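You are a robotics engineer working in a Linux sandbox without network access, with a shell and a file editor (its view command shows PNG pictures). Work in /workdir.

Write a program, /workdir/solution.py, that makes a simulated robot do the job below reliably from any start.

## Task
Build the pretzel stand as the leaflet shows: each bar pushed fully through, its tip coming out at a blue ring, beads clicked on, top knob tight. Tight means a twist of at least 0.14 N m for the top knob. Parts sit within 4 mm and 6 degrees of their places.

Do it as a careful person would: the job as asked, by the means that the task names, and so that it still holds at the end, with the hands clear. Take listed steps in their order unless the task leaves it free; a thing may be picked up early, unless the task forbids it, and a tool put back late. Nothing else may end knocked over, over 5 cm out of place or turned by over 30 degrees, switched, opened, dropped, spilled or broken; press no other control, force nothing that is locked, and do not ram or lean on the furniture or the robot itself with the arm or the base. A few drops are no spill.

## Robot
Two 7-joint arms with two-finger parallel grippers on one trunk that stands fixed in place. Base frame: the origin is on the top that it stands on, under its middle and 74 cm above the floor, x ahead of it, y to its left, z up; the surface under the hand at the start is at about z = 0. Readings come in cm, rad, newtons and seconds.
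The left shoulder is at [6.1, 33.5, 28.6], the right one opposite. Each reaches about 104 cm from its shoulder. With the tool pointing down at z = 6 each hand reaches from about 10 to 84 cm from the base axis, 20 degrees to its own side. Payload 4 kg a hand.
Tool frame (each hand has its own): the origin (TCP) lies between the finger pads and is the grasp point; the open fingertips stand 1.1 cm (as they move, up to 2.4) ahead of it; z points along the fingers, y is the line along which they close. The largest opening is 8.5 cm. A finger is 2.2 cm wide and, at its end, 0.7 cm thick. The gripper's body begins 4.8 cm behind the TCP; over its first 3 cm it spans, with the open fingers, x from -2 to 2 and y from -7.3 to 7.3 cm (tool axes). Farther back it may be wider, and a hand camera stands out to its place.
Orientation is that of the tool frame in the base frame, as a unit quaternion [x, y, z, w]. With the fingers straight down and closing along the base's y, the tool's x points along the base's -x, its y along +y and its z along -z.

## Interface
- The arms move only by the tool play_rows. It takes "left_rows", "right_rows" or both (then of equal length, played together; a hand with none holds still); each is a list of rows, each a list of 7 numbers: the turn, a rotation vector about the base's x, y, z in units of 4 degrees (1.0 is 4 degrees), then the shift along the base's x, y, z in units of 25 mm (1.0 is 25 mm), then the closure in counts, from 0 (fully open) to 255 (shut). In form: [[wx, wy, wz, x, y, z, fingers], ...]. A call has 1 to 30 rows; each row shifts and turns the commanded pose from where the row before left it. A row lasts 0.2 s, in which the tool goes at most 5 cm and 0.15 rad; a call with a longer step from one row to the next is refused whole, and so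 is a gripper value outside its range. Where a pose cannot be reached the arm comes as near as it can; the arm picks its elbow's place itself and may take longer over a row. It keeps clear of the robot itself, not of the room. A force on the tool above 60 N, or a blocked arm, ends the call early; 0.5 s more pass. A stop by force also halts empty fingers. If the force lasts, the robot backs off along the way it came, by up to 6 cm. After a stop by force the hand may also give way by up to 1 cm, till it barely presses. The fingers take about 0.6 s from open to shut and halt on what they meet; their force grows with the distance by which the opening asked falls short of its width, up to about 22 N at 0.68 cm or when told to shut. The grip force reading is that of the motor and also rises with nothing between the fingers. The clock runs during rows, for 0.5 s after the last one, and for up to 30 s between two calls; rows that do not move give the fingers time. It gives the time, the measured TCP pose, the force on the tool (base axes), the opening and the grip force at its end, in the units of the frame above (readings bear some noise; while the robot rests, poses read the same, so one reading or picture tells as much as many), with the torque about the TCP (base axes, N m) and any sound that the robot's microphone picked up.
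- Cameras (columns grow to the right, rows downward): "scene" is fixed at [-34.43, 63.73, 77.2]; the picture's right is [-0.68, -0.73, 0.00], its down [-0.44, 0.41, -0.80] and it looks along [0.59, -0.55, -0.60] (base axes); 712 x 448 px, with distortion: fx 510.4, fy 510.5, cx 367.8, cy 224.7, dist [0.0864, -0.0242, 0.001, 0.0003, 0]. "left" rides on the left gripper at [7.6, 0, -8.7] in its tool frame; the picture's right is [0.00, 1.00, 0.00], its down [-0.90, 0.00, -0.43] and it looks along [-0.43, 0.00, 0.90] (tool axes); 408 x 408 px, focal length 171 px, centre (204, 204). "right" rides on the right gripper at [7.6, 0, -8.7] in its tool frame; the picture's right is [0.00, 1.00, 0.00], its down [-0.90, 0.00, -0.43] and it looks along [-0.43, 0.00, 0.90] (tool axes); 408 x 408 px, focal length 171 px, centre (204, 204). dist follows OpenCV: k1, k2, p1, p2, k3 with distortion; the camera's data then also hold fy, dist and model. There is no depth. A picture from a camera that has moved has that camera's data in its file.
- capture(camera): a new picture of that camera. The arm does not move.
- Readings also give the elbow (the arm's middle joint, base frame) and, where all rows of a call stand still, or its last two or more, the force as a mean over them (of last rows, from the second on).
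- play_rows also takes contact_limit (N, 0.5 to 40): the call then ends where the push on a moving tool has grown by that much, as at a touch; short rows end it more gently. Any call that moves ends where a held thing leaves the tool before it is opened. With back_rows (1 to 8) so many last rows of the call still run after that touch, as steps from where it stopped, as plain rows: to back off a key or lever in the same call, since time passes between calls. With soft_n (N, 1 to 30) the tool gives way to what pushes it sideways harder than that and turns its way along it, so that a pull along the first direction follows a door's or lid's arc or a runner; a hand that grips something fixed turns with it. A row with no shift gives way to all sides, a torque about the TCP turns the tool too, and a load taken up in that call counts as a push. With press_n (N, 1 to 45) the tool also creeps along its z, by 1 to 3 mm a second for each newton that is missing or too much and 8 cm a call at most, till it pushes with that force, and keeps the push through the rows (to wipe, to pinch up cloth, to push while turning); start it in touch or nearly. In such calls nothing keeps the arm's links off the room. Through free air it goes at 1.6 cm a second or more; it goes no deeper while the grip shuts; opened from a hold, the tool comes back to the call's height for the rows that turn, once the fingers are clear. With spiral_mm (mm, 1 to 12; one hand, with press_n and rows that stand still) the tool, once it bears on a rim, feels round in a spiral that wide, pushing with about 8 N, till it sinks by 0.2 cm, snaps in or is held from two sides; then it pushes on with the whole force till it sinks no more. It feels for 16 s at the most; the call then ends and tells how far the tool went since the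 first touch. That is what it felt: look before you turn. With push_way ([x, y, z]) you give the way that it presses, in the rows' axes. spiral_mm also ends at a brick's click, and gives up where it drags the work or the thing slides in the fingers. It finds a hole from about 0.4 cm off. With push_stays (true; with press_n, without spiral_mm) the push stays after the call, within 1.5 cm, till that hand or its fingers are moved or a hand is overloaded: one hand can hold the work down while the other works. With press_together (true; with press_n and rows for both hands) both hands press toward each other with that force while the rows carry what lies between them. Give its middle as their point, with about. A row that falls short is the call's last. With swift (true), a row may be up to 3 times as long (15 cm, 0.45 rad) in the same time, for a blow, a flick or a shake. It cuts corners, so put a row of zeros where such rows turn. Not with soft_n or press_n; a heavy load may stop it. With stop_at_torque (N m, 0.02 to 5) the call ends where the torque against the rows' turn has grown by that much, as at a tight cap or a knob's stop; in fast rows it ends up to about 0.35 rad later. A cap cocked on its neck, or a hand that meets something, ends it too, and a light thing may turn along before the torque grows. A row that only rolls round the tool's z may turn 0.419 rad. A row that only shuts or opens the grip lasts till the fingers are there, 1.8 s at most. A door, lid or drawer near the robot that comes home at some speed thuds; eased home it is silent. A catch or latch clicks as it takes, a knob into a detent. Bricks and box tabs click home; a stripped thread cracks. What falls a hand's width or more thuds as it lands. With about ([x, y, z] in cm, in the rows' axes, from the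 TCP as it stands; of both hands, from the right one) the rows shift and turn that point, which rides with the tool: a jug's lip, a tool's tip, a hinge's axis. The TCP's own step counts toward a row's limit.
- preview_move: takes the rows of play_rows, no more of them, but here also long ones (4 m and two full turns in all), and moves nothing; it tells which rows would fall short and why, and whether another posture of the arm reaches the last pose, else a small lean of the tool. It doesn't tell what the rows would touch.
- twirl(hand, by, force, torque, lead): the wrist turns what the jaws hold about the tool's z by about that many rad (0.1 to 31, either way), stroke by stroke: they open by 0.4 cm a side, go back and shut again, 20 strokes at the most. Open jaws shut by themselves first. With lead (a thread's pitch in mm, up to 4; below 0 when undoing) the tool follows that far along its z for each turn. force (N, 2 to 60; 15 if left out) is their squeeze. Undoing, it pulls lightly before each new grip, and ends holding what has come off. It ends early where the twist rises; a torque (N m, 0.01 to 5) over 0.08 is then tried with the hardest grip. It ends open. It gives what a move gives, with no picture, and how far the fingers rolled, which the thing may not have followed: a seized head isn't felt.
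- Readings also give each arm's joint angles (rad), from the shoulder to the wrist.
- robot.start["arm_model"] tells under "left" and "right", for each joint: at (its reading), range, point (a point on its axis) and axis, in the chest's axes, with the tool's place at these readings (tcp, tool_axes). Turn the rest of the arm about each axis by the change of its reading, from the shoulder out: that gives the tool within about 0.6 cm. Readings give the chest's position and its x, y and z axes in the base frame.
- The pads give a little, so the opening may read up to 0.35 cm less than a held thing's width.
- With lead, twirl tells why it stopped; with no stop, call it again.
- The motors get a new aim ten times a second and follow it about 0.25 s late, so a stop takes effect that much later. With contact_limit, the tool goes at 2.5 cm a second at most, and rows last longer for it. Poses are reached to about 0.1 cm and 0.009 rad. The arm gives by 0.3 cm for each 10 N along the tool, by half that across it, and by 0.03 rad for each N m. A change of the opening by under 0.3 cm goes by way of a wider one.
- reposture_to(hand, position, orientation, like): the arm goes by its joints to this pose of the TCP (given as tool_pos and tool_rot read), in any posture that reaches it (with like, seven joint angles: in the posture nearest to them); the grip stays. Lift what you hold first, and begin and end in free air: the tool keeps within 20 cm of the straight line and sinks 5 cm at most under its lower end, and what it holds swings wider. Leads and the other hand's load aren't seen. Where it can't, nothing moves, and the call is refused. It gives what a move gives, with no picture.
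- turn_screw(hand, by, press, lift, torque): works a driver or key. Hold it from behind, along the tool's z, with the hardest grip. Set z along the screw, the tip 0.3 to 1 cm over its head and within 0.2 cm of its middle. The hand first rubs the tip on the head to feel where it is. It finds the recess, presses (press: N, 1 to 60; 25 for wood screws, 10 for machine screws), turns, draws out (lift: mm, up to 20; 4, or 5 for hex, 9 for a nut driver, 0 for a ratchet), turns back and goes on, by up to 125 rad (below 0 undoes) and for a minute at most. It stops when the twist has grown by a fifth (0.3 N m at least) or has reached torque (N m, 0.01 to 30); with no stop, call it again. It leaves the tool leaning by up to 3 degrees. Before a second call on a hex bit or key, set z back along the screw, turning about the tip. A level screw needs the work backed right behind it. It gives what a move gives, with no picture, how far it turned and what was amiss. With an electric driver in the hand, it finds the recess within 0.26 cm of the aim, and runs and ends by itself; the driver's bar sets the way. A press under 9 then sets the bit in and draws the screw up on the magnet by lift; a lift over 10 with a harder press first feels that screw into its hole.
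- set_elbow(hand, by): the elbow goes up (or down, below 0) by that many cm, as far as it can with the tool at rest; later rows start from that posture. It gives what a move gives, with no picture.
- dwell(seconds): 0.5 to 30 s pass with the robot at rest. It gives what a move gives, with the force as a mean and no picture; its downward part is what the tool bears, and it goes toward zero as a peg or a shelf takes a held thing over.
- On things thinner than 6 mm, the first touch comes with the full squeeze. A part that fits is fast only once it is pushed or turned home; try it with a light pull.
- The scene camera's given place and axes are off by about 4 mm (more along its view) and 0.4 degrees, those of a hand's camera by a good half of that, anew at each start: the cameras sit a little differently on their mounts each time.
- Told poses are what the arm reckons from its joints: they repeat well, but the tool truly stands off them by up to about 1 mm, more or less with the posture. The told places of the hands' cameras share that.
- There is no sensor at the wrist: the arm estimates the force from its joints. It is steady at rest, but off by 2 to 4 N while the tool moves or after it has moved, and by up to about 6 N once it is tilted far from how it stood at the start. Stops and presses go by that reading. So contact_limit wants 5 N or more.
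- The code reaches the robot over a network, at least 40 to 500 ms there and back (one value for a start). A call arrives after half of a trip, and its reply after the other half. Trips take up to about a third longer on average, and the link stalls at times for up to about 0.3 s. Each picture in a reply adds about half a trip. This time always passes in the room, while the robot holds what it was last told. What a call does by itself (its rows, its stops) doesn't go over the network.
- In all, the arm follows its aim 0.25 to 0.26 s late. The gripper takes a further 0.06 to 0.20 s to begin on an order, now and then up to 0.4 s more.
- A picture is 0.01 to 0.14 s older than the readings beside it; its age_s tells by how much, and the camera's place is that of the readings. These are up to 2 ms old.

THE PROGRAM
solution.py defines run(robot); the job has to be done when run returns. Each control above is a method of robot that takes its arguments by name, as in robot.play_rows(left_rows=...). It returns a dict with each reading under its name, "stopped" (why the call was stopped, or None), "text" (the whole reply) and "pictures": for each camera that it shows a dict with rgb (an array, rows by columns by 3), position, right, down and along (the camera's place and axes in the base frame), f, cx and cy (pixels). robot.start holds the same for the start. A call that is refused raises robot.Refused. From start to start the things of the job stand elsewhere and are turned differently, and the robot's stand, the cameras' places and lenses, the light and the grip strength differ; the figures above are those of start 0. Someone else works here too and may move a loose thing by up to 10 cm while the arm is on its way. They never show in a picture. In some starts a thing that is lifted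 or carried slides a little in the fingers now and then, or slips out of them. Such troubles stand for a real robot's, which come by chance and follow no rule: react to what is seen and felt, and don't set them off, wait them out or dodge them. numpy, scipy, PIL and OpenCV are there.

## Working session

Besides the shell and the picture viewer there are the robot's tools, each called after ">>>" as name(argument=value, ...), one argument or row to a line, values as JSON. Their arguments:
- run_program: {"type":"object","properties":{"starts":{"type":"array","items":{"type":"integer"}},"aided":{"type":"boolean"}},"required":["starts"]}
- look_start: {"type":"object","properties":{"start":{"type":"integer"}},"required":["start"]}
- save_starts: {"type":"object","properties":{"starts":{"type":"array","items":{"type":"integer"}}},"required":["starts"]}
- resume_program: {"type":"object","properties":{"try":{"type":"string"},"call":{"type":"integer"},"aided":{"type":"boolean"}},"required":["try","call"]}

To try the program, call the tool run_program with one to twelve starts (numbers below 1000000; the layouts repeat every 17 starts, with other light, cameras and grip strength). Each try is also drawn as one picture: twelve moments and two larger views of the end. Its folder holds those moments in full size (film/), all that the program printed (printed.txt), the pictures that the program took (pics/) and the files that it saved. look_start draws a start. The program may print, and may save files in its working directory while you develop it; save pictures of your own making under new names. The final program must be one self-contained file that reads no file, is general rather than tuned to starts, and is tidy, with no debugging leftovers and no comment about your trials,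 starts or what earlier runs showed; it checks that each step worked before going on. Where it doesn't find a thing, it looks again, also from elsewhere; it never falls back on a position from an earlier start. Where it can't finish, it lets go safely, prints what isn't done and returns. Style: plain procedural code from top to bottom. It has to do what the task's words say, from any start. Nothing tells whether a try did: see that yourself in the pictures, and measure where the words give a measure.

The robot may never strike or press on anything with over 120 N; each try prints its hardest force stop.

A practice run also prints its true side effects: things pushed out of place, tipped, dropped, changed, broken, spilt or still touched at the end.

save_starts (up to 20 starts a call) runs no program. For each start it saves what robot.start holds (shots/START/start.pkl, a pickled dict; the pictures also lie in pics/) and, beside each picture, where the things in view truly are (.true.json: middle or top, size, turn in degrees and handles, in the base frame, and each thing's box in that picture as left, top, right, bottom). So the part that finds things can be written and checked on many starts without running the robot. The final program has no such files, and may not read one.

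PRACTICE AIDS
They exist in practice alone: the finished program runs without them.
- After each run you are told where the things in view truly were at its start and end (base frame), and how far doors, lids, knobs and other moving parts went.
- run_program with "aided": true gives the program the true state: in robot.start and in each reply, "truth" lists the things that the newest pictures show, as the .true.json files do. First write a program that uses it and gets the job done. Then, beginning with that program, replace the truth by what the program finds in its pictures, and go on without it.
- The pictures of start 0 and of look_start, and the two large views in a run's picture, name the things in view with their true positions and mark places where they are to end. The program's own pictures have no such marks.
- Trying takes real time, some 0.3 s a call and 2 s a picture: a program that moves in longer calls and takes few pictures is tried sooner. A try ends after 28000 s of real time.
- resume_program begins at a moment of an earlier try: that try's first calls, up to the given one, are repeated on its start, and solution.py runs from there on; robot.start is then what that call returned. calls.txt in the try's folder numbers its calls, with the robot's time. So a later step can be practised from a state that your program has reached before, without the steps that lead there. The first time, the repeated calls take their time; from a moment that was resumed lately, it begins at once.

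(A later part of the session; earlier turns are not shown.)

View /workdir/tmp/m0.png

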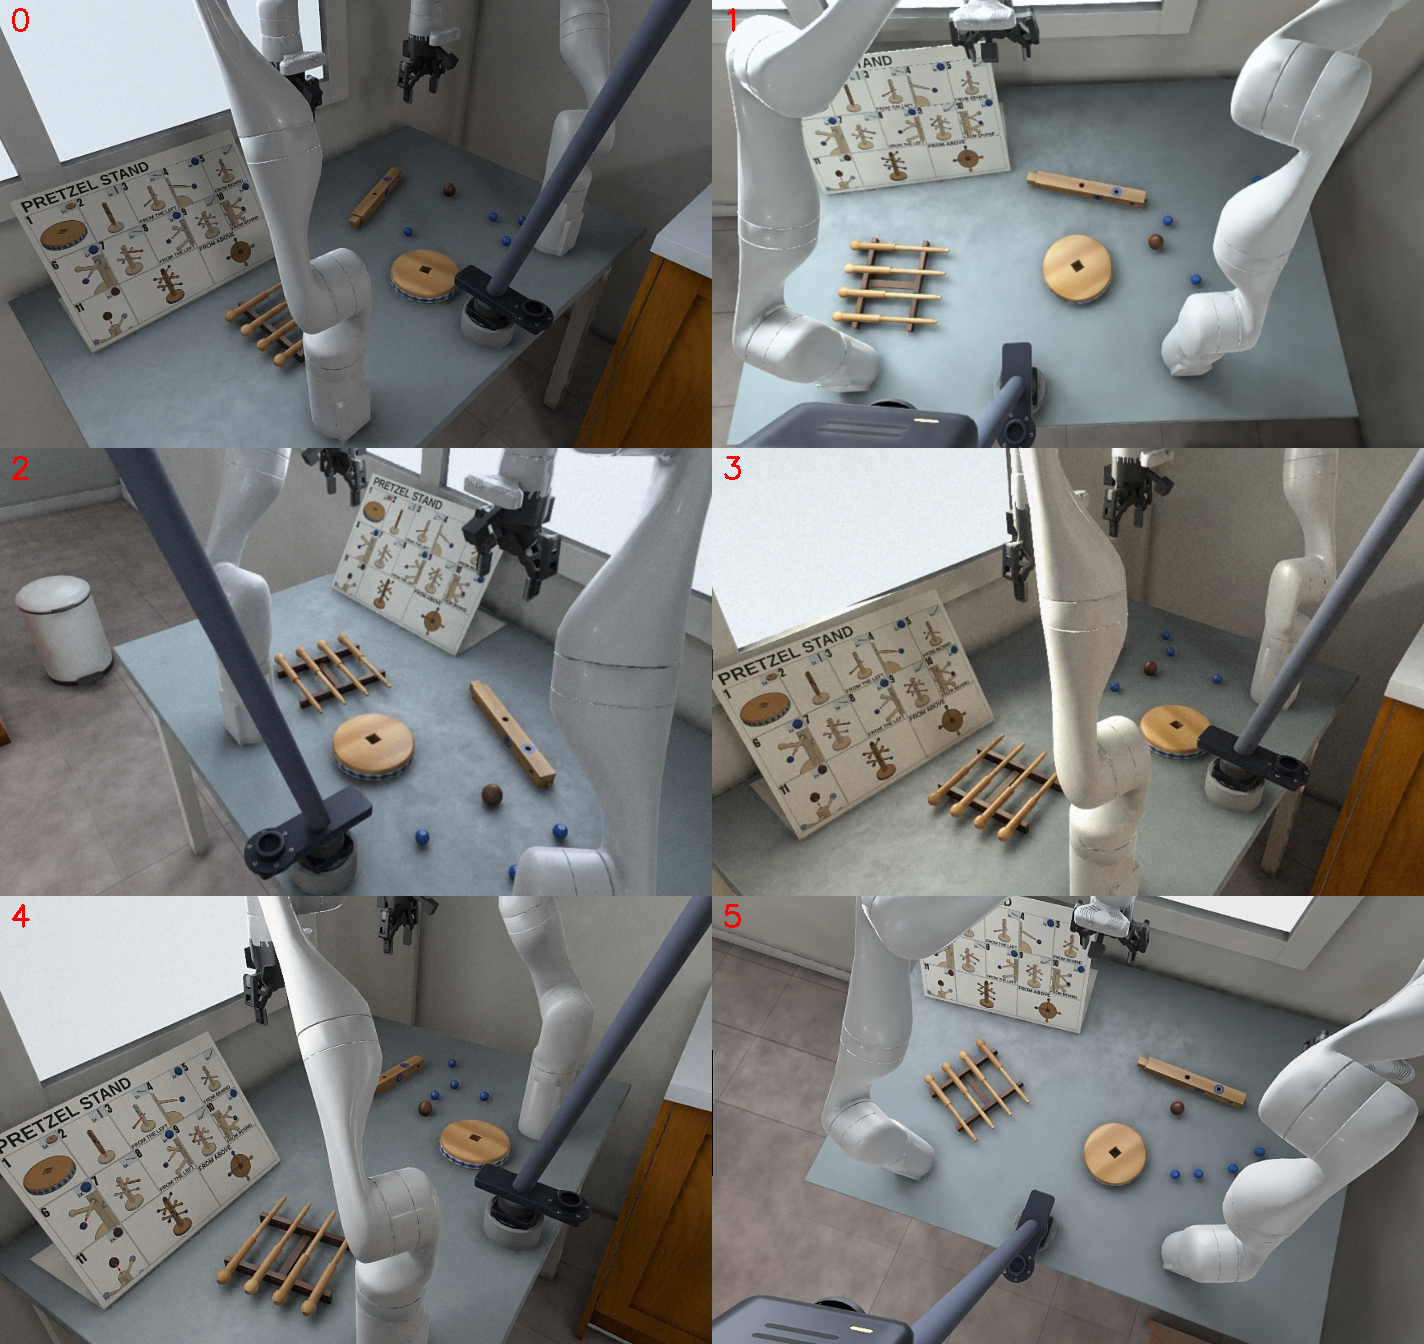

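View /workdir/tmp/m1.png

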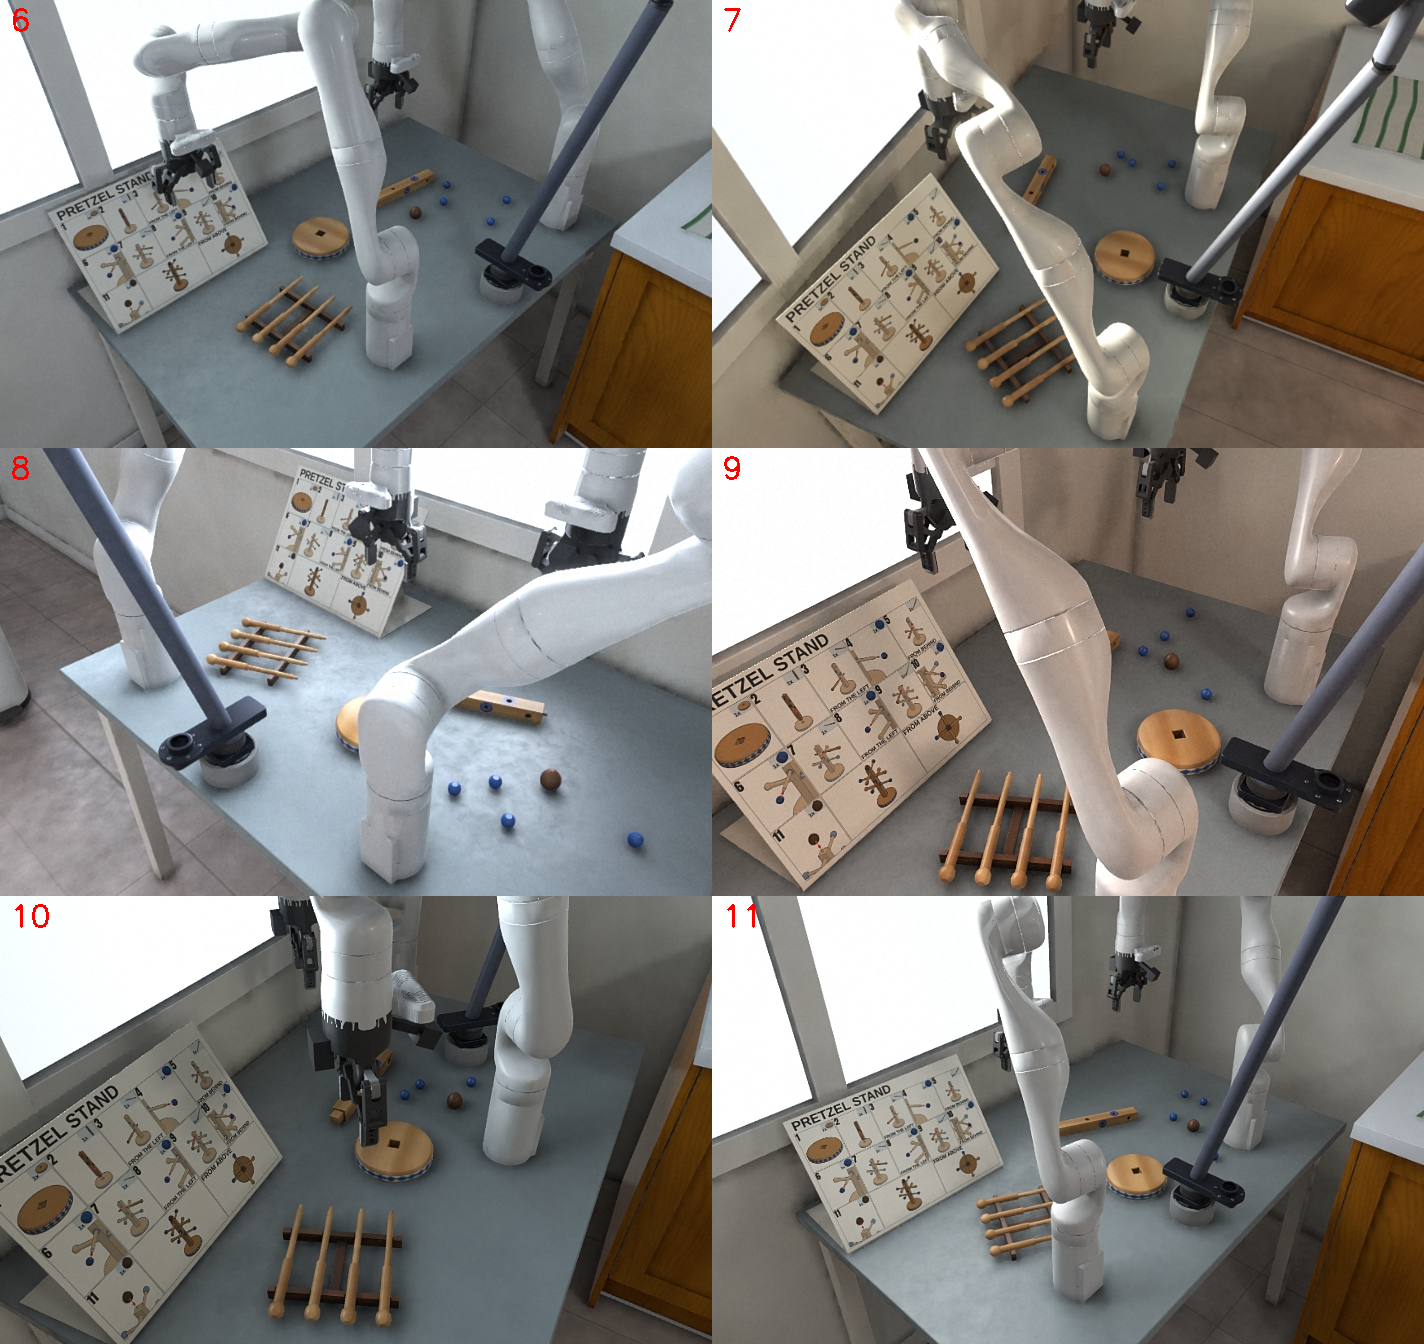

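View /workdir/tmp/m2.png

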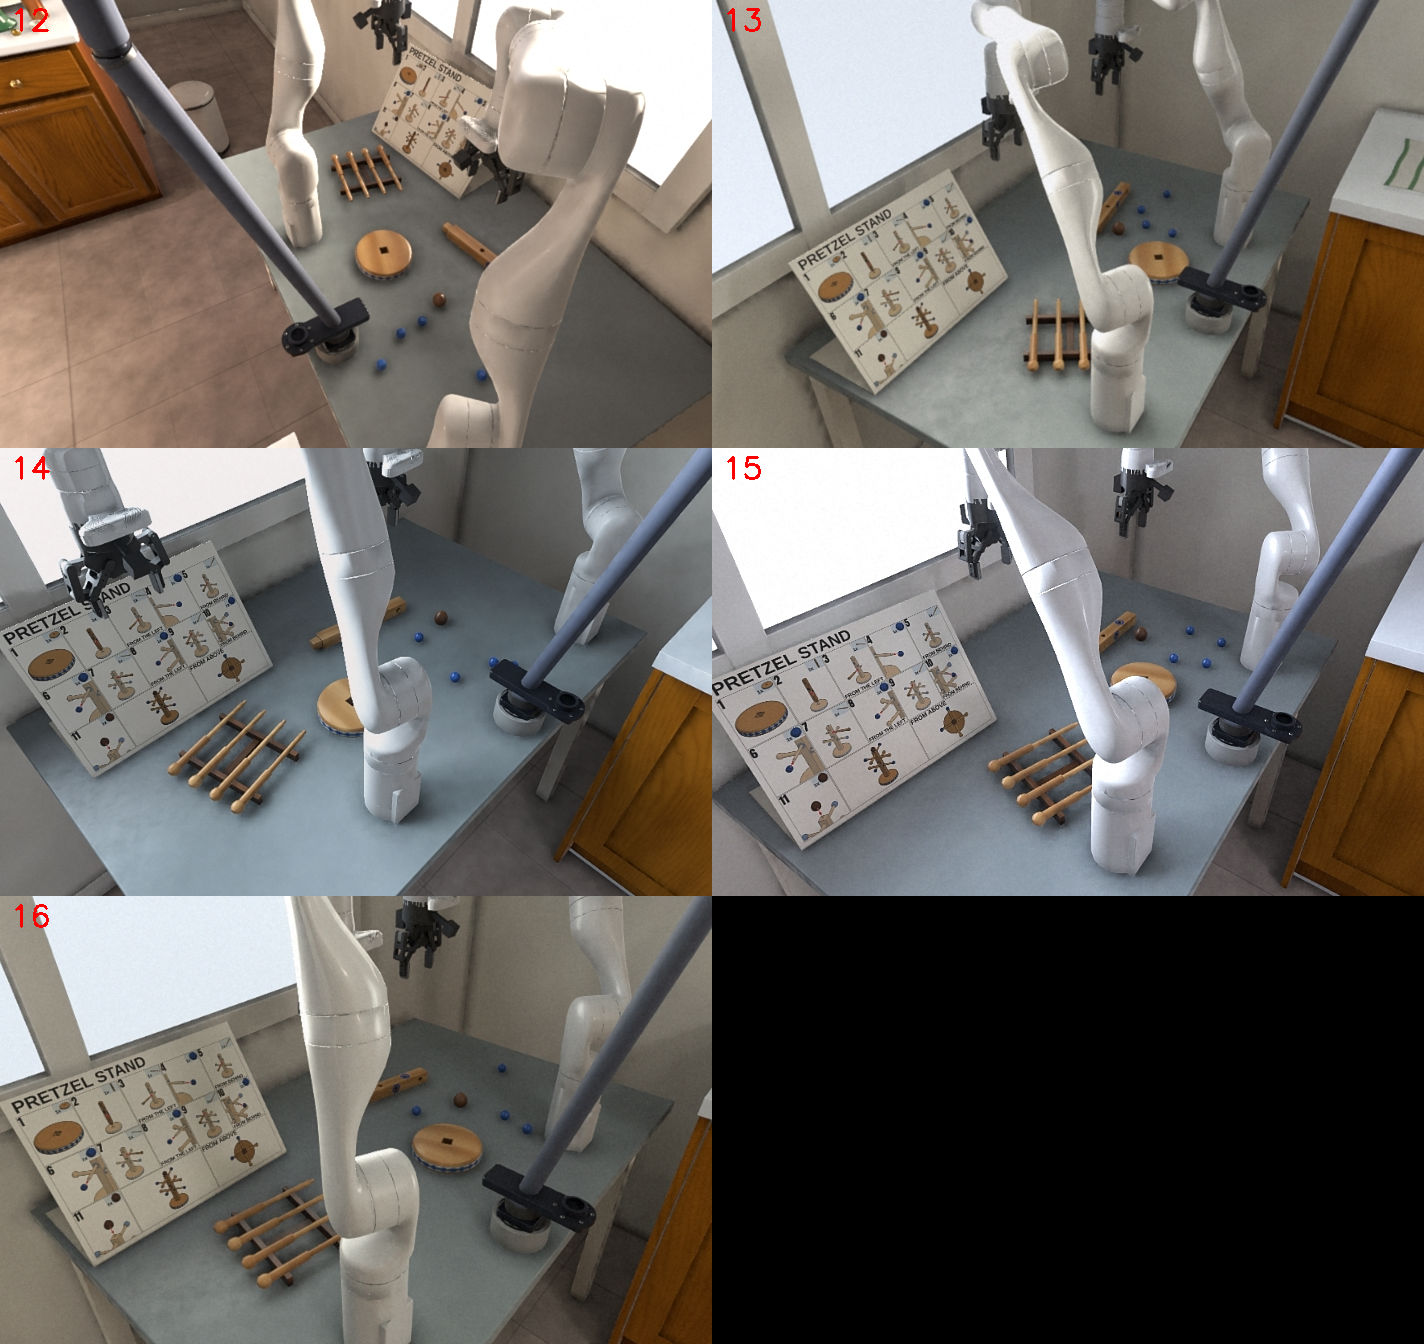

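```bash
cd /workdir; cat > lib0.py <<'E'
import numpy as np, cv2, pickle, time
from scipy.spatial.transform import Rotation as Rot
CAM_P=np.array([7.6,0,-8.7])
def unit(v):
    v=np.asarray(v,float); return v/np.linalg.norm(v)
def frame(z,x):
    z=unit(z); x=np.asarray(x,float); x=unit(x-z*(x@z)); return np.column_stack([x,np.cross(z,x),z])
class S: pass
def init(robot):
    S.robot=robot; S.last=robot.start; S.grip={'left':0,'right':0}
def pose(h):
    return np.array(S.last[h+'_tool_pos'],float),Rot.from_quat(S.last[h+'_tool_rot']).as_matrix()
def call(name,**kw):
    r=getattr(S.robot,name)(**kw)
    if 'left_tool_pos' in r: S.last=r
    return r
def rows_to(h,p,R=None,step=4.0,turn=0.13,grip=None):
    p0,R0=pose(h)
    if R is None: R=R0
    if grip is not None: S.grip[h]=grip
    d=np.asarray(p,float)-p0; w=Rot.from_matrix(R@R0.T).as_rotvec()
    n=int(max(1,np.ceil(np.linalg.norm(d)/step),np.ceil(np.linalg.norm(w)/turn)))
    return [list(np.degrees(w)/4/n)+list(d/2.5/n)+[S.grip[h]]]*n
def move(h,p,R=None,step=4.0,turn=0.13,grip=None,**kw):
    rows=rows_to(h,p,R,step,turn,grip)
    for i in range(0,len(rows),30):
        r=call('play_rows',**{h+'_rows':[[float(x) for x in q] for q in rows[i:i+30]]},**kw)
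        if r['stopped']: print('STOP',r['stopped']); break
    return r
def snap(cam,name):
    r=call('capture',camera=cam); p=r['pictures'][cam]
    pickle.dump((p,{k:v for k,v in r.items() if k!='pictures'}),open(name+'.pkl','wb'))
    cv2.imwrite(name+'.png',p['rgb'][...,::-1]); return p
E
cat lib0.py > solution.py; cat >> solution.py <<'E'
def run(robot):
    init(robot)
    print([m for m in dir(robot) if not m.startswith('_')])
    r=move('left',[36,36,30]); print(r['text']); print(r.keys(), r['pictures'].keys())
    R=frame([0.8,0,-0.6],[0.6,0,0.8])
    print(R)
    R=frame([0.6,0,-0.8],[-0.8,0,-0.6])
    for k,(y,z,x) in enumerate([(48,21,49),(37,21,49),(26,21,49),(26,14,44),(37,14,44),(48,14,44)]):
        R=frame([0.45,0,-0.9],[-0.8,0,-0.6])
        r=move('left',[x-1,y,z],R,contact_limit=8) if 0 else move('left',[x-1,y,z],R)
        print(r['left_tool_pos'],r['left_force'])
        r=snap('left',f'leaf{k}')
    r=call('capture',camera='left'); print(r['text'],r.keys())
E
```

```text
(no output)
```

>>> run_program(
  starts=[0],
  aided=true,
)

```text
start 0: the program ran to its end; ended at 16 s after 14 calls; force stops 0; side effects: none; picture: runs/003_start0/film.png
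truly, at the start (base frame, cm): round foot middle [17.7, -1.7, 1.5], turned -162.0 degrees; square post middle [47.1, -15.6, 1.5], turned -71.0 degrees; hanging bar middle [20.7, 25.3, 2.0], turned -177.0 degrees; hanging bar middle [25.7, 25.5, 2.0], turned 3.0 degrees; hanging bar middle [30.9, 25.8, 2.0], turned 3.0 degrees; hanging bar middle [36.1, 26.0, 2.0], turned 3.0 degrees; end bead middle [31.1, -10.7, 1.1], turned 108.0 degrees; end bead middle [20.5, -30.7, 1.1], turned 48.0 degrees; end bead middle [12.7, -24.9, 1.1], turned 81.0 degrees; end bead middle [14.6, -34.6, 1.1], turned -177.0 degrees; top knob middle [35.6, -31.7, 1.8], turned -75.0 degrees; leaflet middle [56.2, 36.7, 13.3], turned -91.0 degrees; bar rest middle [28.4, 26.1, 1.0], turned -87.0 degrees
truly, at the end (base frame, cm): round foot middle [17.7, -1.7, 1.5], turned -162.0 degrees; square post middle [47.1, -15.6, 1.5], turned -71.0 degrees; hanging bar middle [20.7, 25.3, 2.0], turned -177.0 degrees; hanging bar middle [25.7, 25.5, 2.0], turned 3.0 degrees; hanging bar middle [30.9, 25.8, 2.0], turned 3.0 degrees; hanging bar middle [36.1, 26.0, 2.0], turned 3.0 degrees; end bead middle [31.1, -10.7, 1.1], turned 108.0 degrees; end bead middle [20.5, -30.7, 1.1], turned 48.0 degrees; end bead middle [12.7, -24.9, 1.1], turned 81.0 degrees; end bead middle [14.6, -34.6, 1.1], turned -177.0 degrees; top knob middle [35.6, -31.7, 1.8], turned -75.0 degrees; leaflet middle [56.2, 36.7, 13.3], turned -91.0 degrees; bar rest middle [28.4, 26.1, 1.0], turned -87.0 degrees
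['Refused', 'start']
t: 3.7
left_tool_pos: [35.96, 35.99, 29.96]
left_tool_rot: [0.0, 1.0, -0.001, 0.0]
left_force: [0.7, 1.7, 0.8]
left_torque: [-0.17, 0.07, 0.05]
left_opening: 8.51
left_grip_force: 0.2
left_joint angles: [-1.388, 0.166, -1.428, 1.854, 0.171, 1.267, 3.051]
left_elbow: [6.11, 39.39, 70.21]
right_tool_pos: [45.79, -29.28, 26.42]
right_tool_rot: [0.0, 1.0, 0.001, 0.001]
right_force: [-0.7, 0.7, 1.3]
right_torque: [-0.14, -0.14, -0.01]
right_opening: 8.51
right_grip_force: 0.0
right_joint angles: [-0.763, 0.724, -1.513, 1.67, 0.73, 1.456, 2.311]
right_elbow: [24.99, -52.8, 60.51]
left joints allow a turn about the tool's z of: [1.222, -6.283]
chest position: [-0.01, -0.01, 28.58]
chest axes: [[1.0, 0.0, 0.0], [0.0, 1.0, 0.0], [0.0, 0.0, 1.0]]
dict_keys(['stopped', 'text', 't', 'left_tool_pos', 'left_tool_rot', 'left_force', 'left_torque', 'left_opening', 'left_grip_force', 'left_joint angles', 'left_elbow', 'right_tool_pos', 'right_tool_rot', 'right_force', 'right_torque', 'right_opening', 'right_grip_force', 'right_joint angles', 'right_elbow', "left joints allow a turn about the tool's z of", 'chest position', 'chest axes', 'truth', 'pictures']) dict_keys([])
[[ 0.6  0.   0.8]
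 [ 0.  -1.   0. ]
 [ 0.8  0.  -0.6]]
[48.01, 47.96, 21.03] [1.7, 0.4, -1.7]
[47.99, 37.0, 21.07] [-0.7, 0.9, -0.6]
[48.02, 25.97, 20.98] [-1.0, -0.2, -0.8]
[42.93, 26.02, 13.92] [-1.0, 0.9, -0.4]
[43.05, 37.01, 14.03] [0.4, 0.8, 0.5]
[42.97, 48.01, 14.07] [-1.9, 0.5, -0.6]
taken dict_keys(['stopped', 'text', 'taken', 'truth', 'pictures'])
```

```bash
cd /workdir; ls runs/003_start0 runs/003_start0/*/; cat runs/003_start0/calls.txt | cut -c1-200; python3 -c "
import cv2,numpy as np,glob
f=sorted(glob.glob('runs/003_start0/**/leaf?.png',recursive=True));print(f)
ims=[cv2.resize(cv2.imread(x)[::-1,::-1][120:],None,fx=1.5,fy=1.5,interpolation=cv2.INTER_CUBIC) for x in f]
cv2.imwrite('tmp/a.png',np.vstack([np.hstack(ims[:3]),np.hstack(ims[3:][::-1])]))"
```

```text
runs/003_start0:
calls.txt
film
film.png
leaf0.pkl
leaf0.png
leaf1.pkl
leaf1.png
leaf2.pkl
leaf2.png
leaf3.pkl
leaf3.png
leaf4.pkl
leaf4.png
leaf5.pkl
leaf5.png
pics
printed.txt
solution.py

runs/003_start0/film/:
00_0s.png
01_0s.png
02_6s.png
03_6s.png
04_6s.png
05_6s.png
06_11s.png
07_11s.png
08_11s.png
09_11s.png
10_16s.png
11_16s.png

runs/003_start0/pics/:
000_left.json
000_left.png
000_right.json
000_right.png
000_scene.json
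000_scene.png
004_left.json
004_left.png
006_left.json
006_left.png
008_left.json
008_left.png
011_left.json
011_left.png
013_left.json
013_left.png
015_left.json
015_left.png
016_left.json
016_left.png
1 3.7 s play_rows
2 5.6 s play_rows
3 5.8 s capture
4 7.5 s play_rows
5 7.8 s capture
6 9.4 s play_rows
7 9.7 s capture
8 11.4 s play_rows
9 11.7 s capture
10 13.2 s play_rows
11 13.4 s capture
12 15.1 s play_rows
13 15.3 s capture
14 15.7 s capture
['runs/003_start0/leaf0.png', 'runs/003_start0/leaf1.png', 'runs/003_start0/leaf2.png', 'runs/003_start0/leaf3.png', 'runs/003_start0/leaf4.png', 'runs/003_start0/leaf5.png']
```

View /workdir/tmp/a.png

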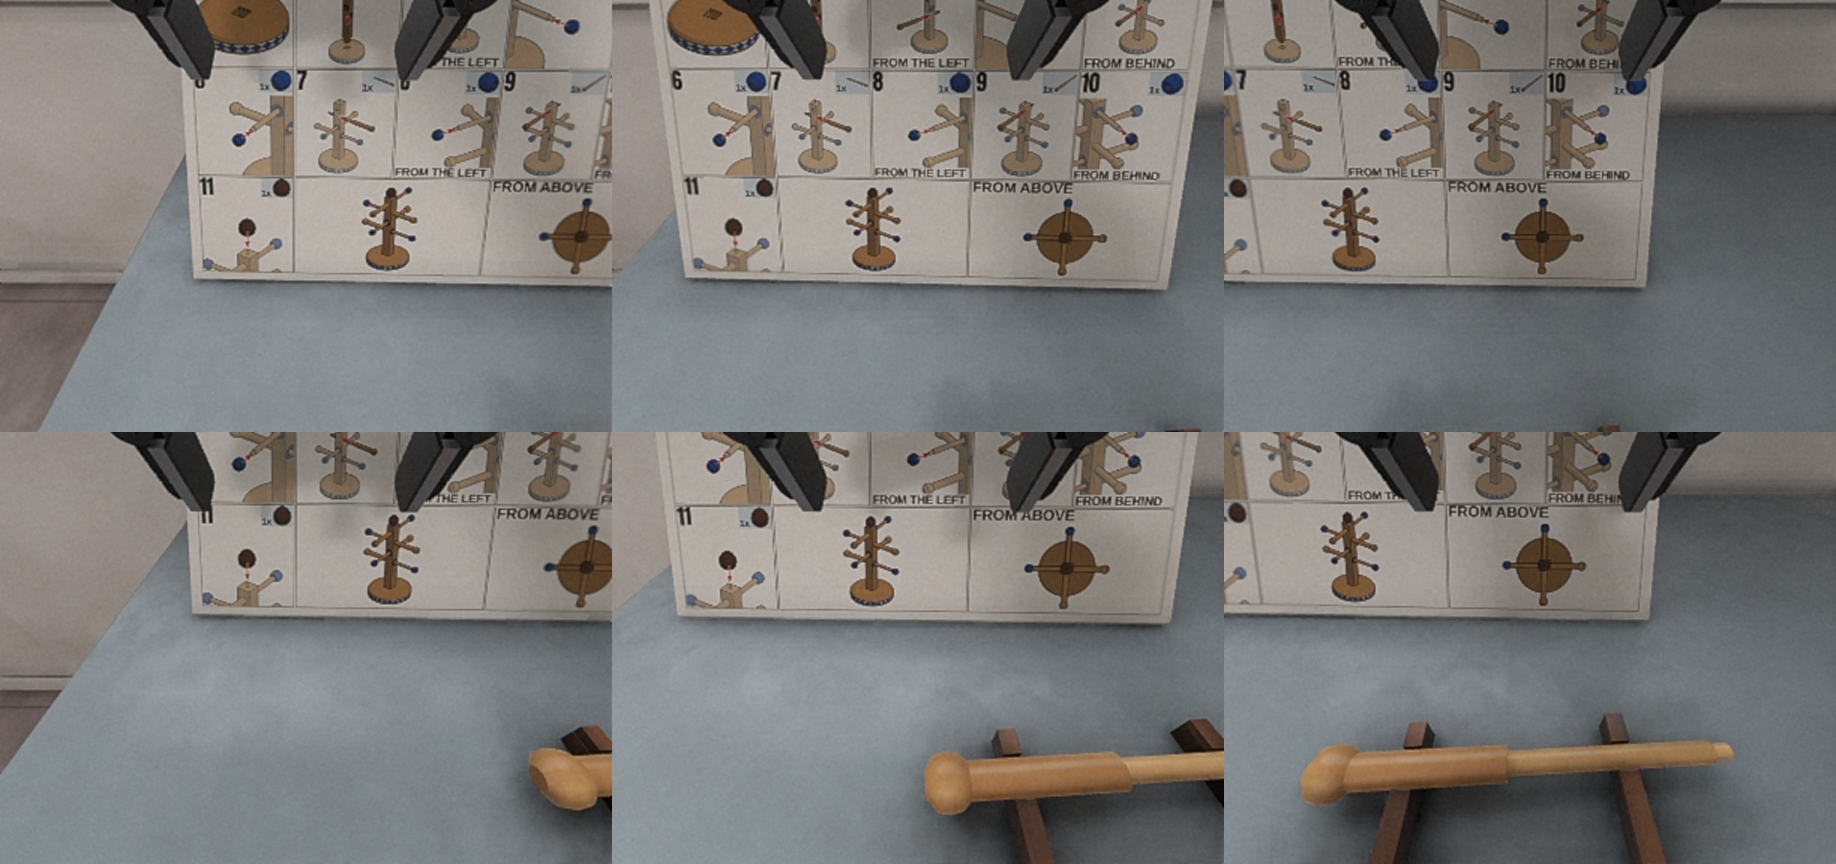

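```bash
cd /workdir; cat lib0.py > solution.py; cat >> solution.py <<'E'
def down(yaw=0,tilt=0):
    return Rot.from_euler('z',yaw,degrees=True).as_matrix()@Rot.from_euler('y',-tilt,degrees=True).as_matrix()@frame([0,0,-1],[-1,0,0])
def run(robot):
    init(robot)
    r=move('left',[40,36,32])
    for k,(x,y,z) in enumerate([(55,46,29),(55,28,29)]):
        r=move('left',[x,y,z],down(0,35))
        snap('left',f'leaf{k}')
    move('left',[35,30,30],down())
    move('left',[36,25,7],down(3)); snap('left','bar0')
    move('left',[36,32,7],down(3)); snap('left','bar1')
    move('left',[36,18,7],down(3)); snap('left','bar2')
    move('left',[35,35,30],down())
    c=np.array([47.1,-15.6,0]); a=np.array([np.cos(np.radians(109)),np.sin(np.radians(109)),0]); n=np.array([a[1],-a[0],0])
    for k,s in enumerate([-12,-4,4,12]):
        move('right',c+a*s+n*5+[0,0,6],down(19)); snap('right',f'post{k}')
    for k,s in enumerate([-12,-4,4,12]):
        move('right',c+a*s-n*1+[0,0,7],down(19,25)); snap('right',f'postb{k}')
    move('right',[40,-30,12],down())
    move('right',[41,-31.7,3],down()); snap('right','knob0')
    move('right',[41,-31.7,12],down())
    move('right',[36,-10.7,12],down())
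    move('right',[36,-10.7,3],down()); snap('right','bead0')
    move('right',[36,-10.7,12],down())
    move('right',[25,-1.7,8],down()); 
    move('right',[25,-1.7,6],down()); snap('right','foot0')
E
```

```text
(no output)
```

>>> run_program(
  starts=[0],
)

```text
start 0: the program ran to its end; ended at 48 s after 40 calls; force stops 0; side effects: none; picture: runs/004_start0/film.png
truly, at the start (base frame, cm): round foot middle [17.7, -1.7, 1.5], turned -162.0 degrees; square post middle [47.1, -15.6, 1.5], turned -71.0 degrees; hanging bar middle [20.7, 25.3, 2.0], turned -177.0 degrees; hanging bar middle [25.7, 25.5, 2.0], turned 3.0 degrees; hanging bar middle [30.9, 25.8, 2.0], turned 3.0 degrees; hanging bar middle [36.1, 26.0, 2.0], turned 3.0 degrees; end bead middle [31.1, -10.7, 1.1], turned 108.0 degrees; end bead middle [20.5, -30.7, 1.1], turned 48.0 degrees; end bead middle [12.7, -24.9, 1.1], turned 81.0 degrees; end bead middle [14.6, -34.6, 1.1], turned -177.0 degrees; top knob middle [35.6, -31.7, 1.8], turned -75.0 degrees; leaflet middle [56.2, 36.7, 13.3], turned -91.0 degrees; bar rest middle [28.4, 26.1, 1.0], turned -87.0 degrees
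truly, at the end (base frame, cm): round foot middle [17.7, -1.7, 1.5], turned -162.0 degrees; square post middle [47.1, -15.6, 1.5], turned -71.0 degrees; hanging bar middle [20.7, 25.3, 2.0], turned -177.0 degrees; hanging bar middle [25.7, 25.5, 2.0], turned 3.0 degrees; hanging bar middle [30.9, 25.8, 2.0], turned 3.0 degrees; hanging bar middle [36.1, 26.0, 2.0], turned 3.0 degrees; end bead middle [31.1, -10.7, 1.1], turned 108.0 degrees; end bead middle [20.5, -30.7, 1.1], turned 48.0 degrees; end bead middle [12.7, -24.9, 1.1], turned 81.0 degrees; end bead middle [14.6, -34.6, 1.1], turned -177.0 degrees; top knob middle [35.6, -31.7, 1.8], turned -75.0 degrees; bar rest middle [28.4, 26.1, 1.0], turned -87.0 degrees; leaflet middle [56.2, 36.7, 13.3], turned -91.0 degrees
```

```bash
cd /workdir; cat > tmp/m.py <<'E'
import cv2,numpy as np,sys
# usage: m.py out cols scale x0,y0,x1,y1 files...
out,cols,sc,crop=sys.argv[1],int(sys.argv[2]),float(sys.argv[3]),[int(v) for v in sys.argv[4].split(',')]
ims=[cv2.resize(cv2.imread(x)[crop[1]:crop[3],crop[0]:crop[2]],None,fx=sc,fy=sc,interpolation=cv2.INTER_CUBIC) for x in sys.argv[5:]]
while len(ims)%cols: ims.append(np.zeros_like(ims[0]))
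cv2.imwrite(out,np.vstack([np.hstack(ims[i:i+cols]) for i in range(0,len(ims),cols)]))
E
R=runs/004_start0
python3 -c "
import cv2,numpy as np
ims=[cv2.resize(cv2.imread('$R/leaf%d.png'%k)[::-1,::-1][130:380],None,fx=2,fy=2,interpolation=cv2.INTER_CUBIC) for k in (0,1)]
cv2.imwrite('tmp/a.png',np.hstack(ims))"
python3 tmp/m.py tmp/b.png 4 1.1 0,0,408,280 $R/post?.png $R/postb?.png $R/bar1.png $R/knob0.png $R/bead0.png $R/foot0.png
```

```text
(no output)
```

View /workdir/tmp/a.png

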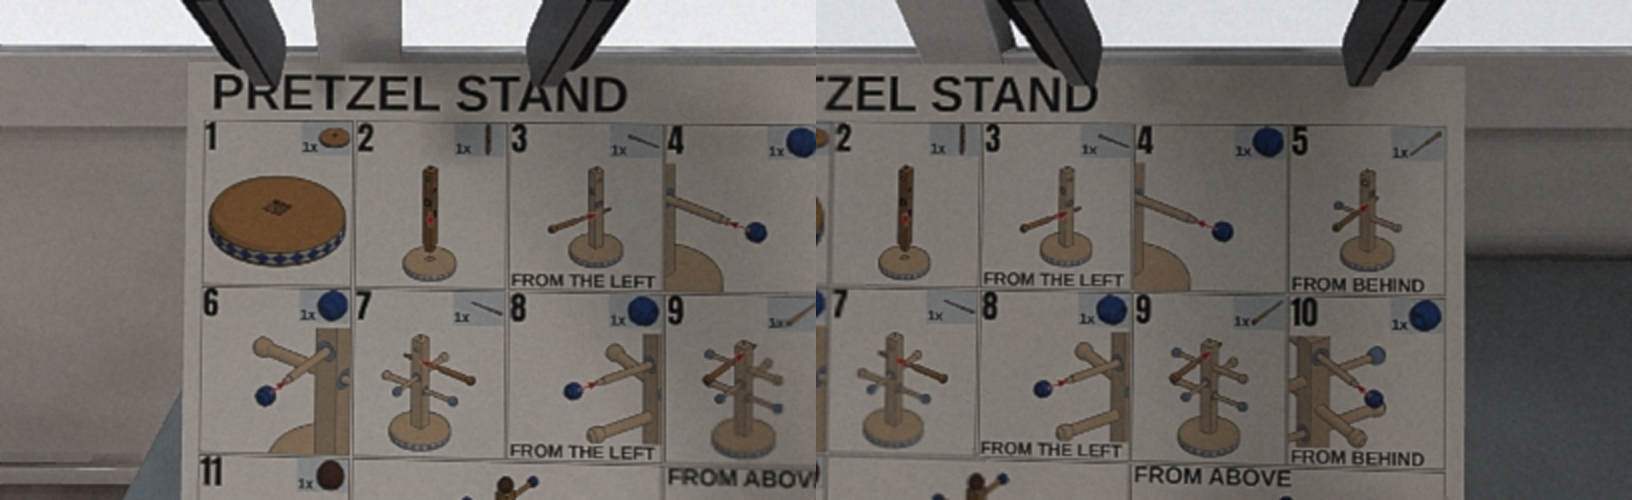

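View /workdir/tmp/b.png

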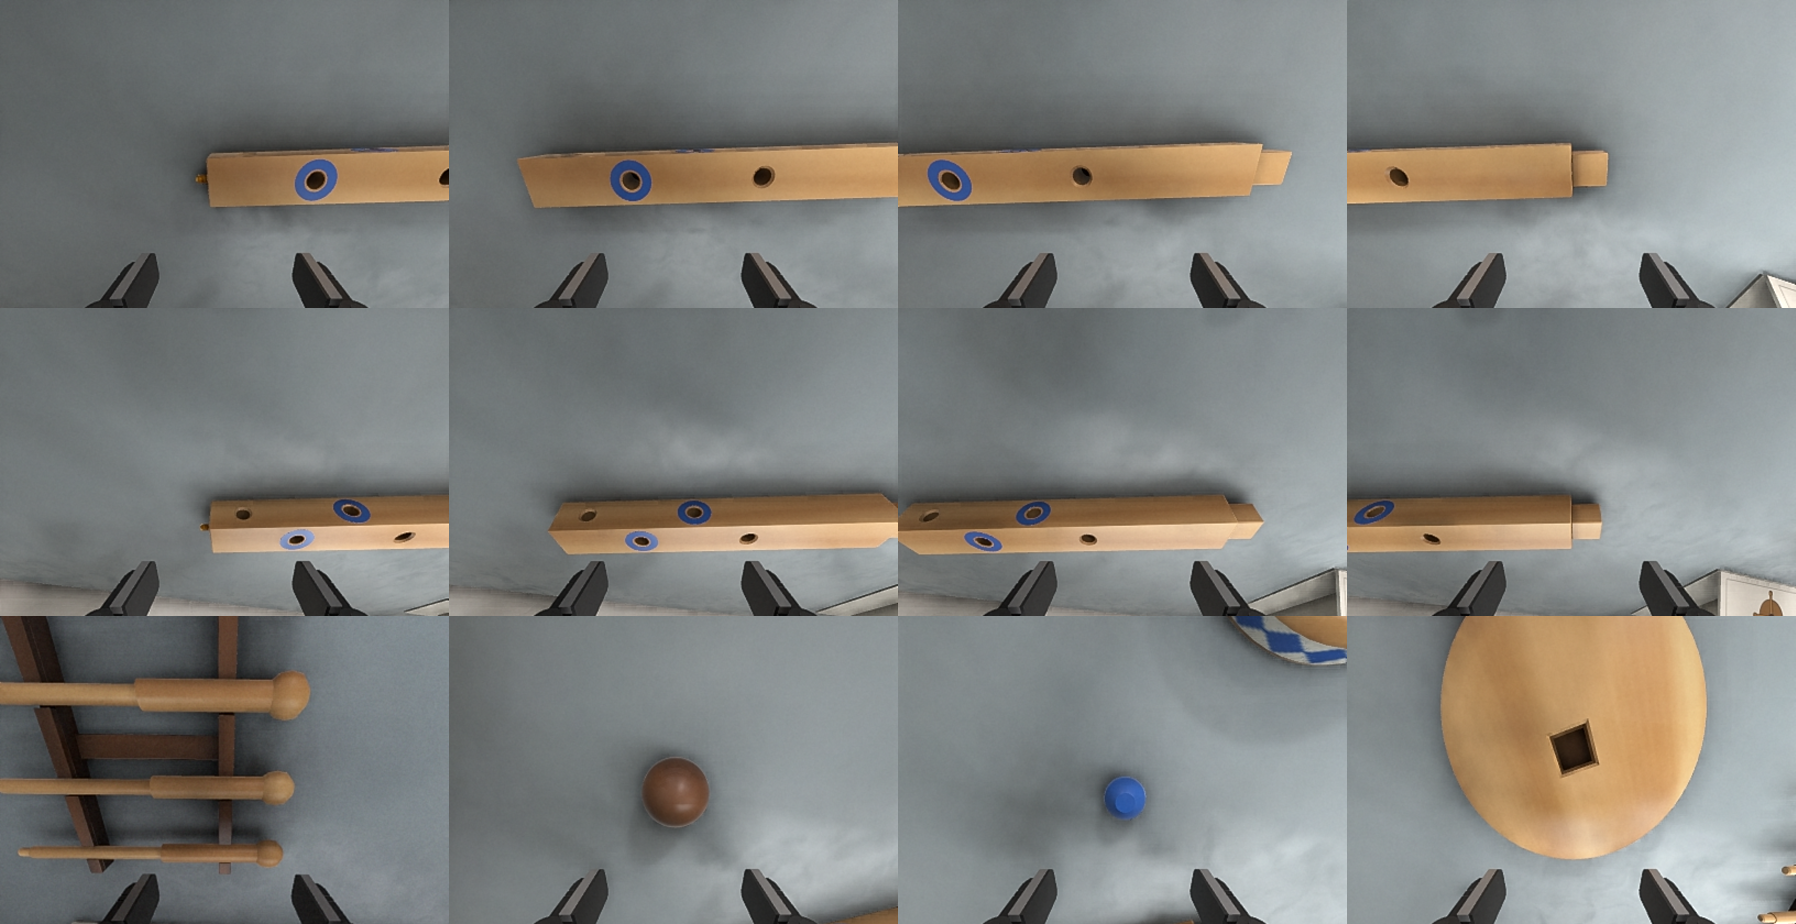

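```bash
cd /workdir; cat > tmp/u.py <<'E'
import numpy as np,cv2,pickle
def load(f): return pickle.load(open(f,'rb'))
def proj(p,X):
    X=np.asarray(X,float)-p['position']; z=X@p['along']
    return np.stack([p['cx']+p['f']*(X@p['right'])/z,p['cy']+p['f']*(X@p['down'])/z],-1)
def rect(p,o,u,v,ur,vr,s=40,grid=True):
    U,V=np.meshgrid(np.arange(ur[0],ur[1],1/s),np.arange(vr[0],vr[1],1/s))
    X=np.asarray(o)+U[...,None]*np.asarray(u)+V[...,None]*np.asarray(v)
    q=(proj(p,X)-0.5).astype(np.float32)
    im=cv2.remap(np.ascontiguousarray(p['rgb'][...,::-1]),q[...,0],q[...,1],cv2.INTER_CUBIC)
    if grid:
        for k in range(int(np.ceil(ur[0])),int(ur[1])+1):
            x=int(round((k-ur[0])*s)); cv2.line(im,(x,0),(x,12),(0,0,255),1); cv2.putText(im,str(k),(x+2,22),0,0.4,(0,0,255),1)
            for j in range(int(np.ceil(vr[0])),int(vr[1])+1):
                cv2.circle(im,(x,int(round((j-vr[0])*s))),1,(0,0,255),-1)
    return im
E
cat > tmp/r.py <<'E'
import sys; sys.path.insert(0,'tmp')
from u import *
R='runs/004_start0/'
c=np.array([47.1,-15.6,3.0]); a=np.array([np.cos(np.radians(109)),np.sin(np.radians(109)),0]); n=np.array([a[1],-a[0],0])
ims=[rect(load(R+f'post{k}.pkl')[0],c,a,n,(-16,16),(-2,2),55) for k in range(4)]
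ims+=[rect(load(R+f'postb{k}.pkl')[0],c-n*1.5-[0,0,1.5],a,[0,0,1],(-16,16),(-2,2),55) for k in (1,)]
b=np.array([30.9,25.8,2.0]); a=np.array([np.cos(np.radians(93)),np.sin(np.radians(93)),0]); n=np.array([a[1],-a[0],0])
ims+=[rect(load(R+f'bar{k}.pkl')[0],b,a,n,(-16,16),(-1.7,1.7),55) for k in (1,2)]
cv2.imwrite('tmp/a.png',np.vstack(ims))
E
python3 tmp/r.py
```

```text
(no output)
```

View /workdir/tmp/a.png

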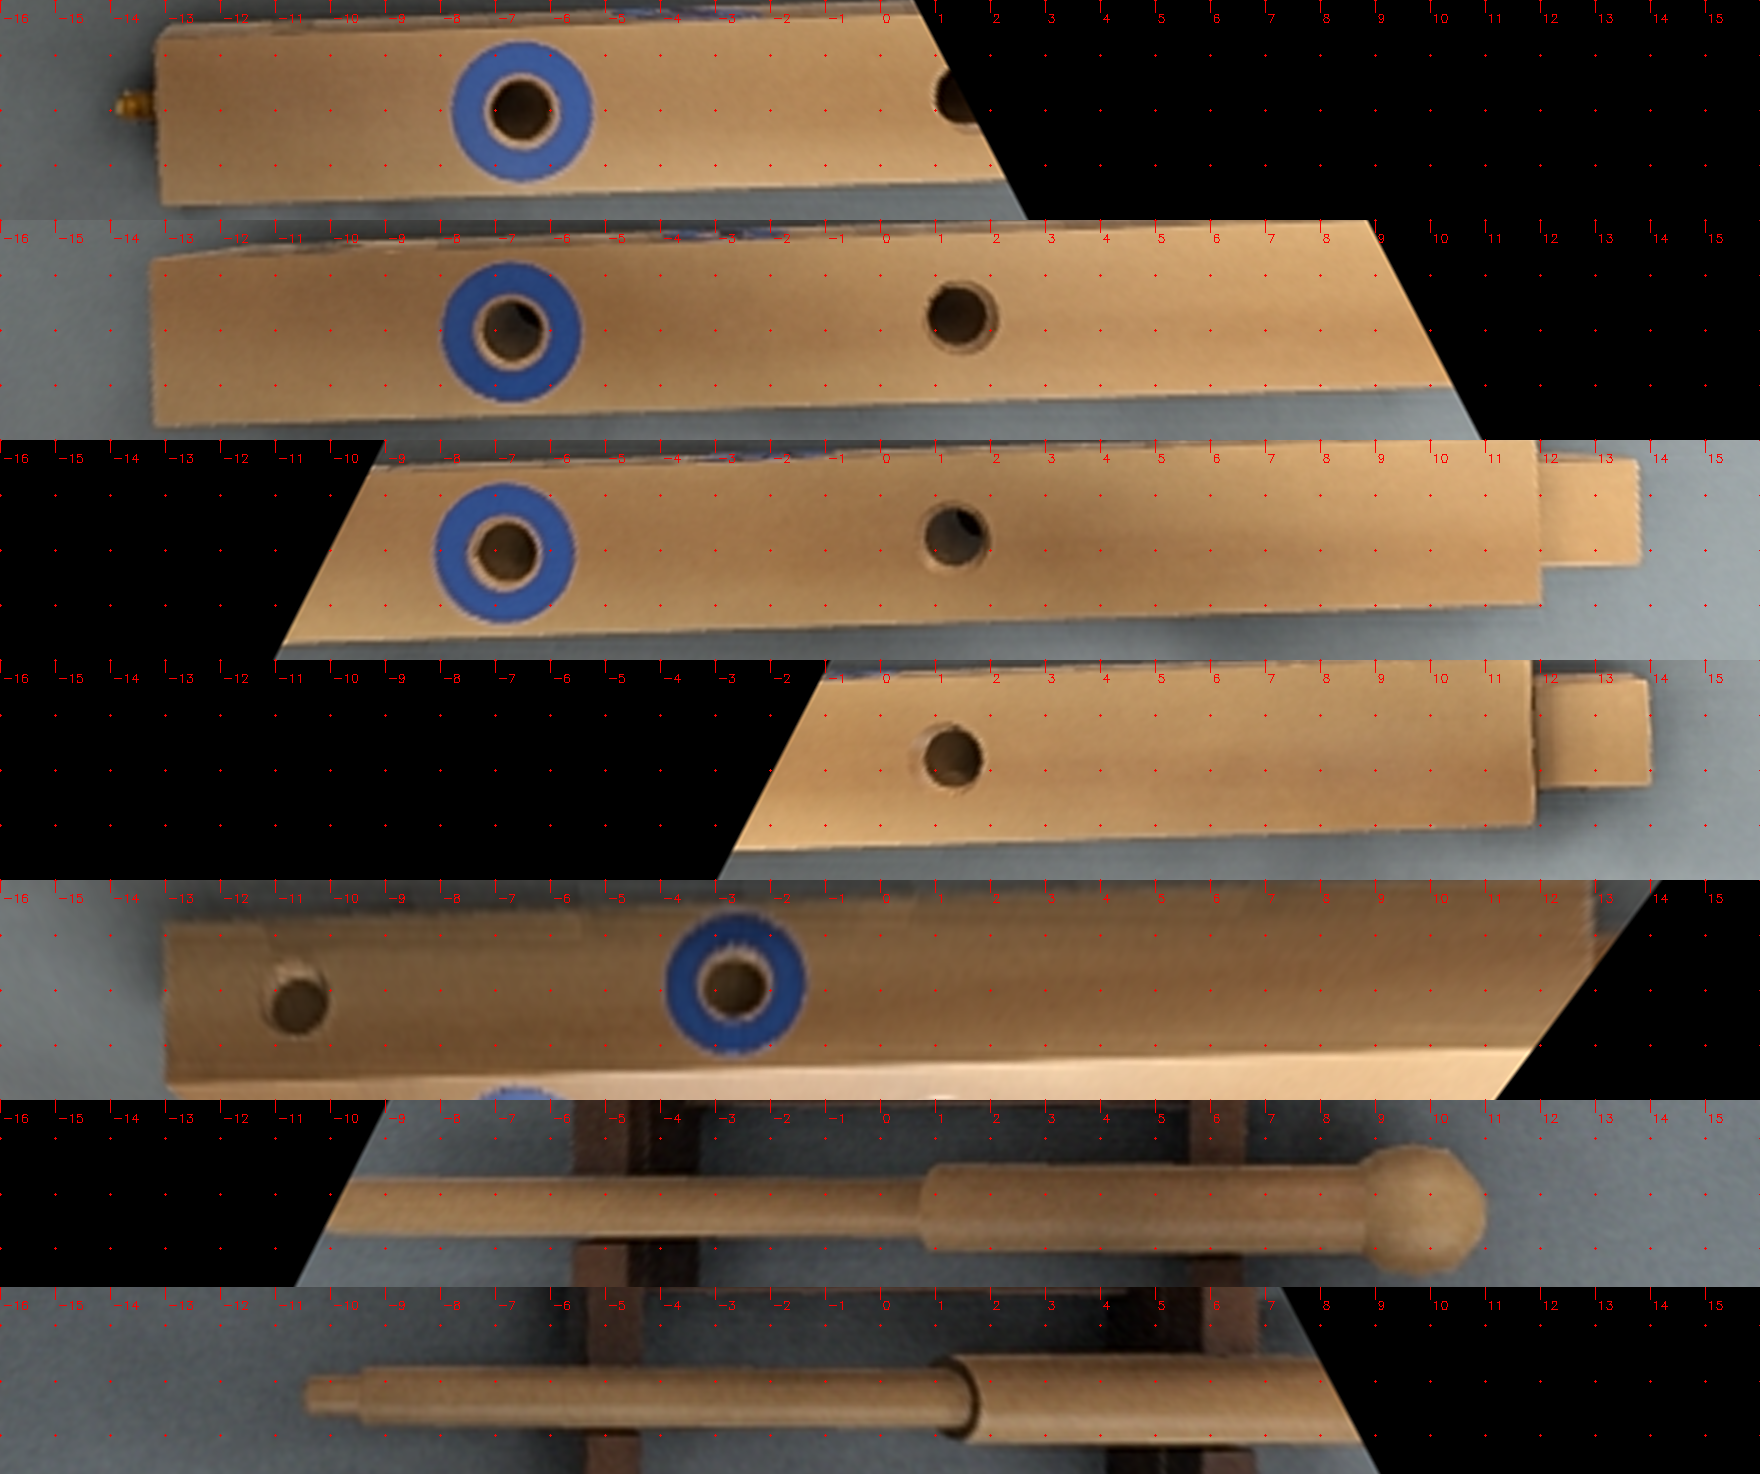

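```bash
cd /workdir; python3 - <<'E'
import pickle,cv2,numpy as np
ims=[]
for i in range(17):
    s=pickle.load(open(f'shots/{i}/start.pkl','rb'))
    ims.append(cv2.resize(s['pictures']['right']['rgb'][...,::-1],(270,270),interpolation=cv2.INTER_AREA))
ims.append(np.zeros_like(ims[0]))
cv2.imwrite('tmp/a.png',np.vstack([np.hstack(ims[i:i+6]) for i in (0,6,12)]))
E
python3 tmp/m.py tmp/b.png 1 4 0,220,408,408 runs/004_start0/bead0.png
```

```text
(no output)
```

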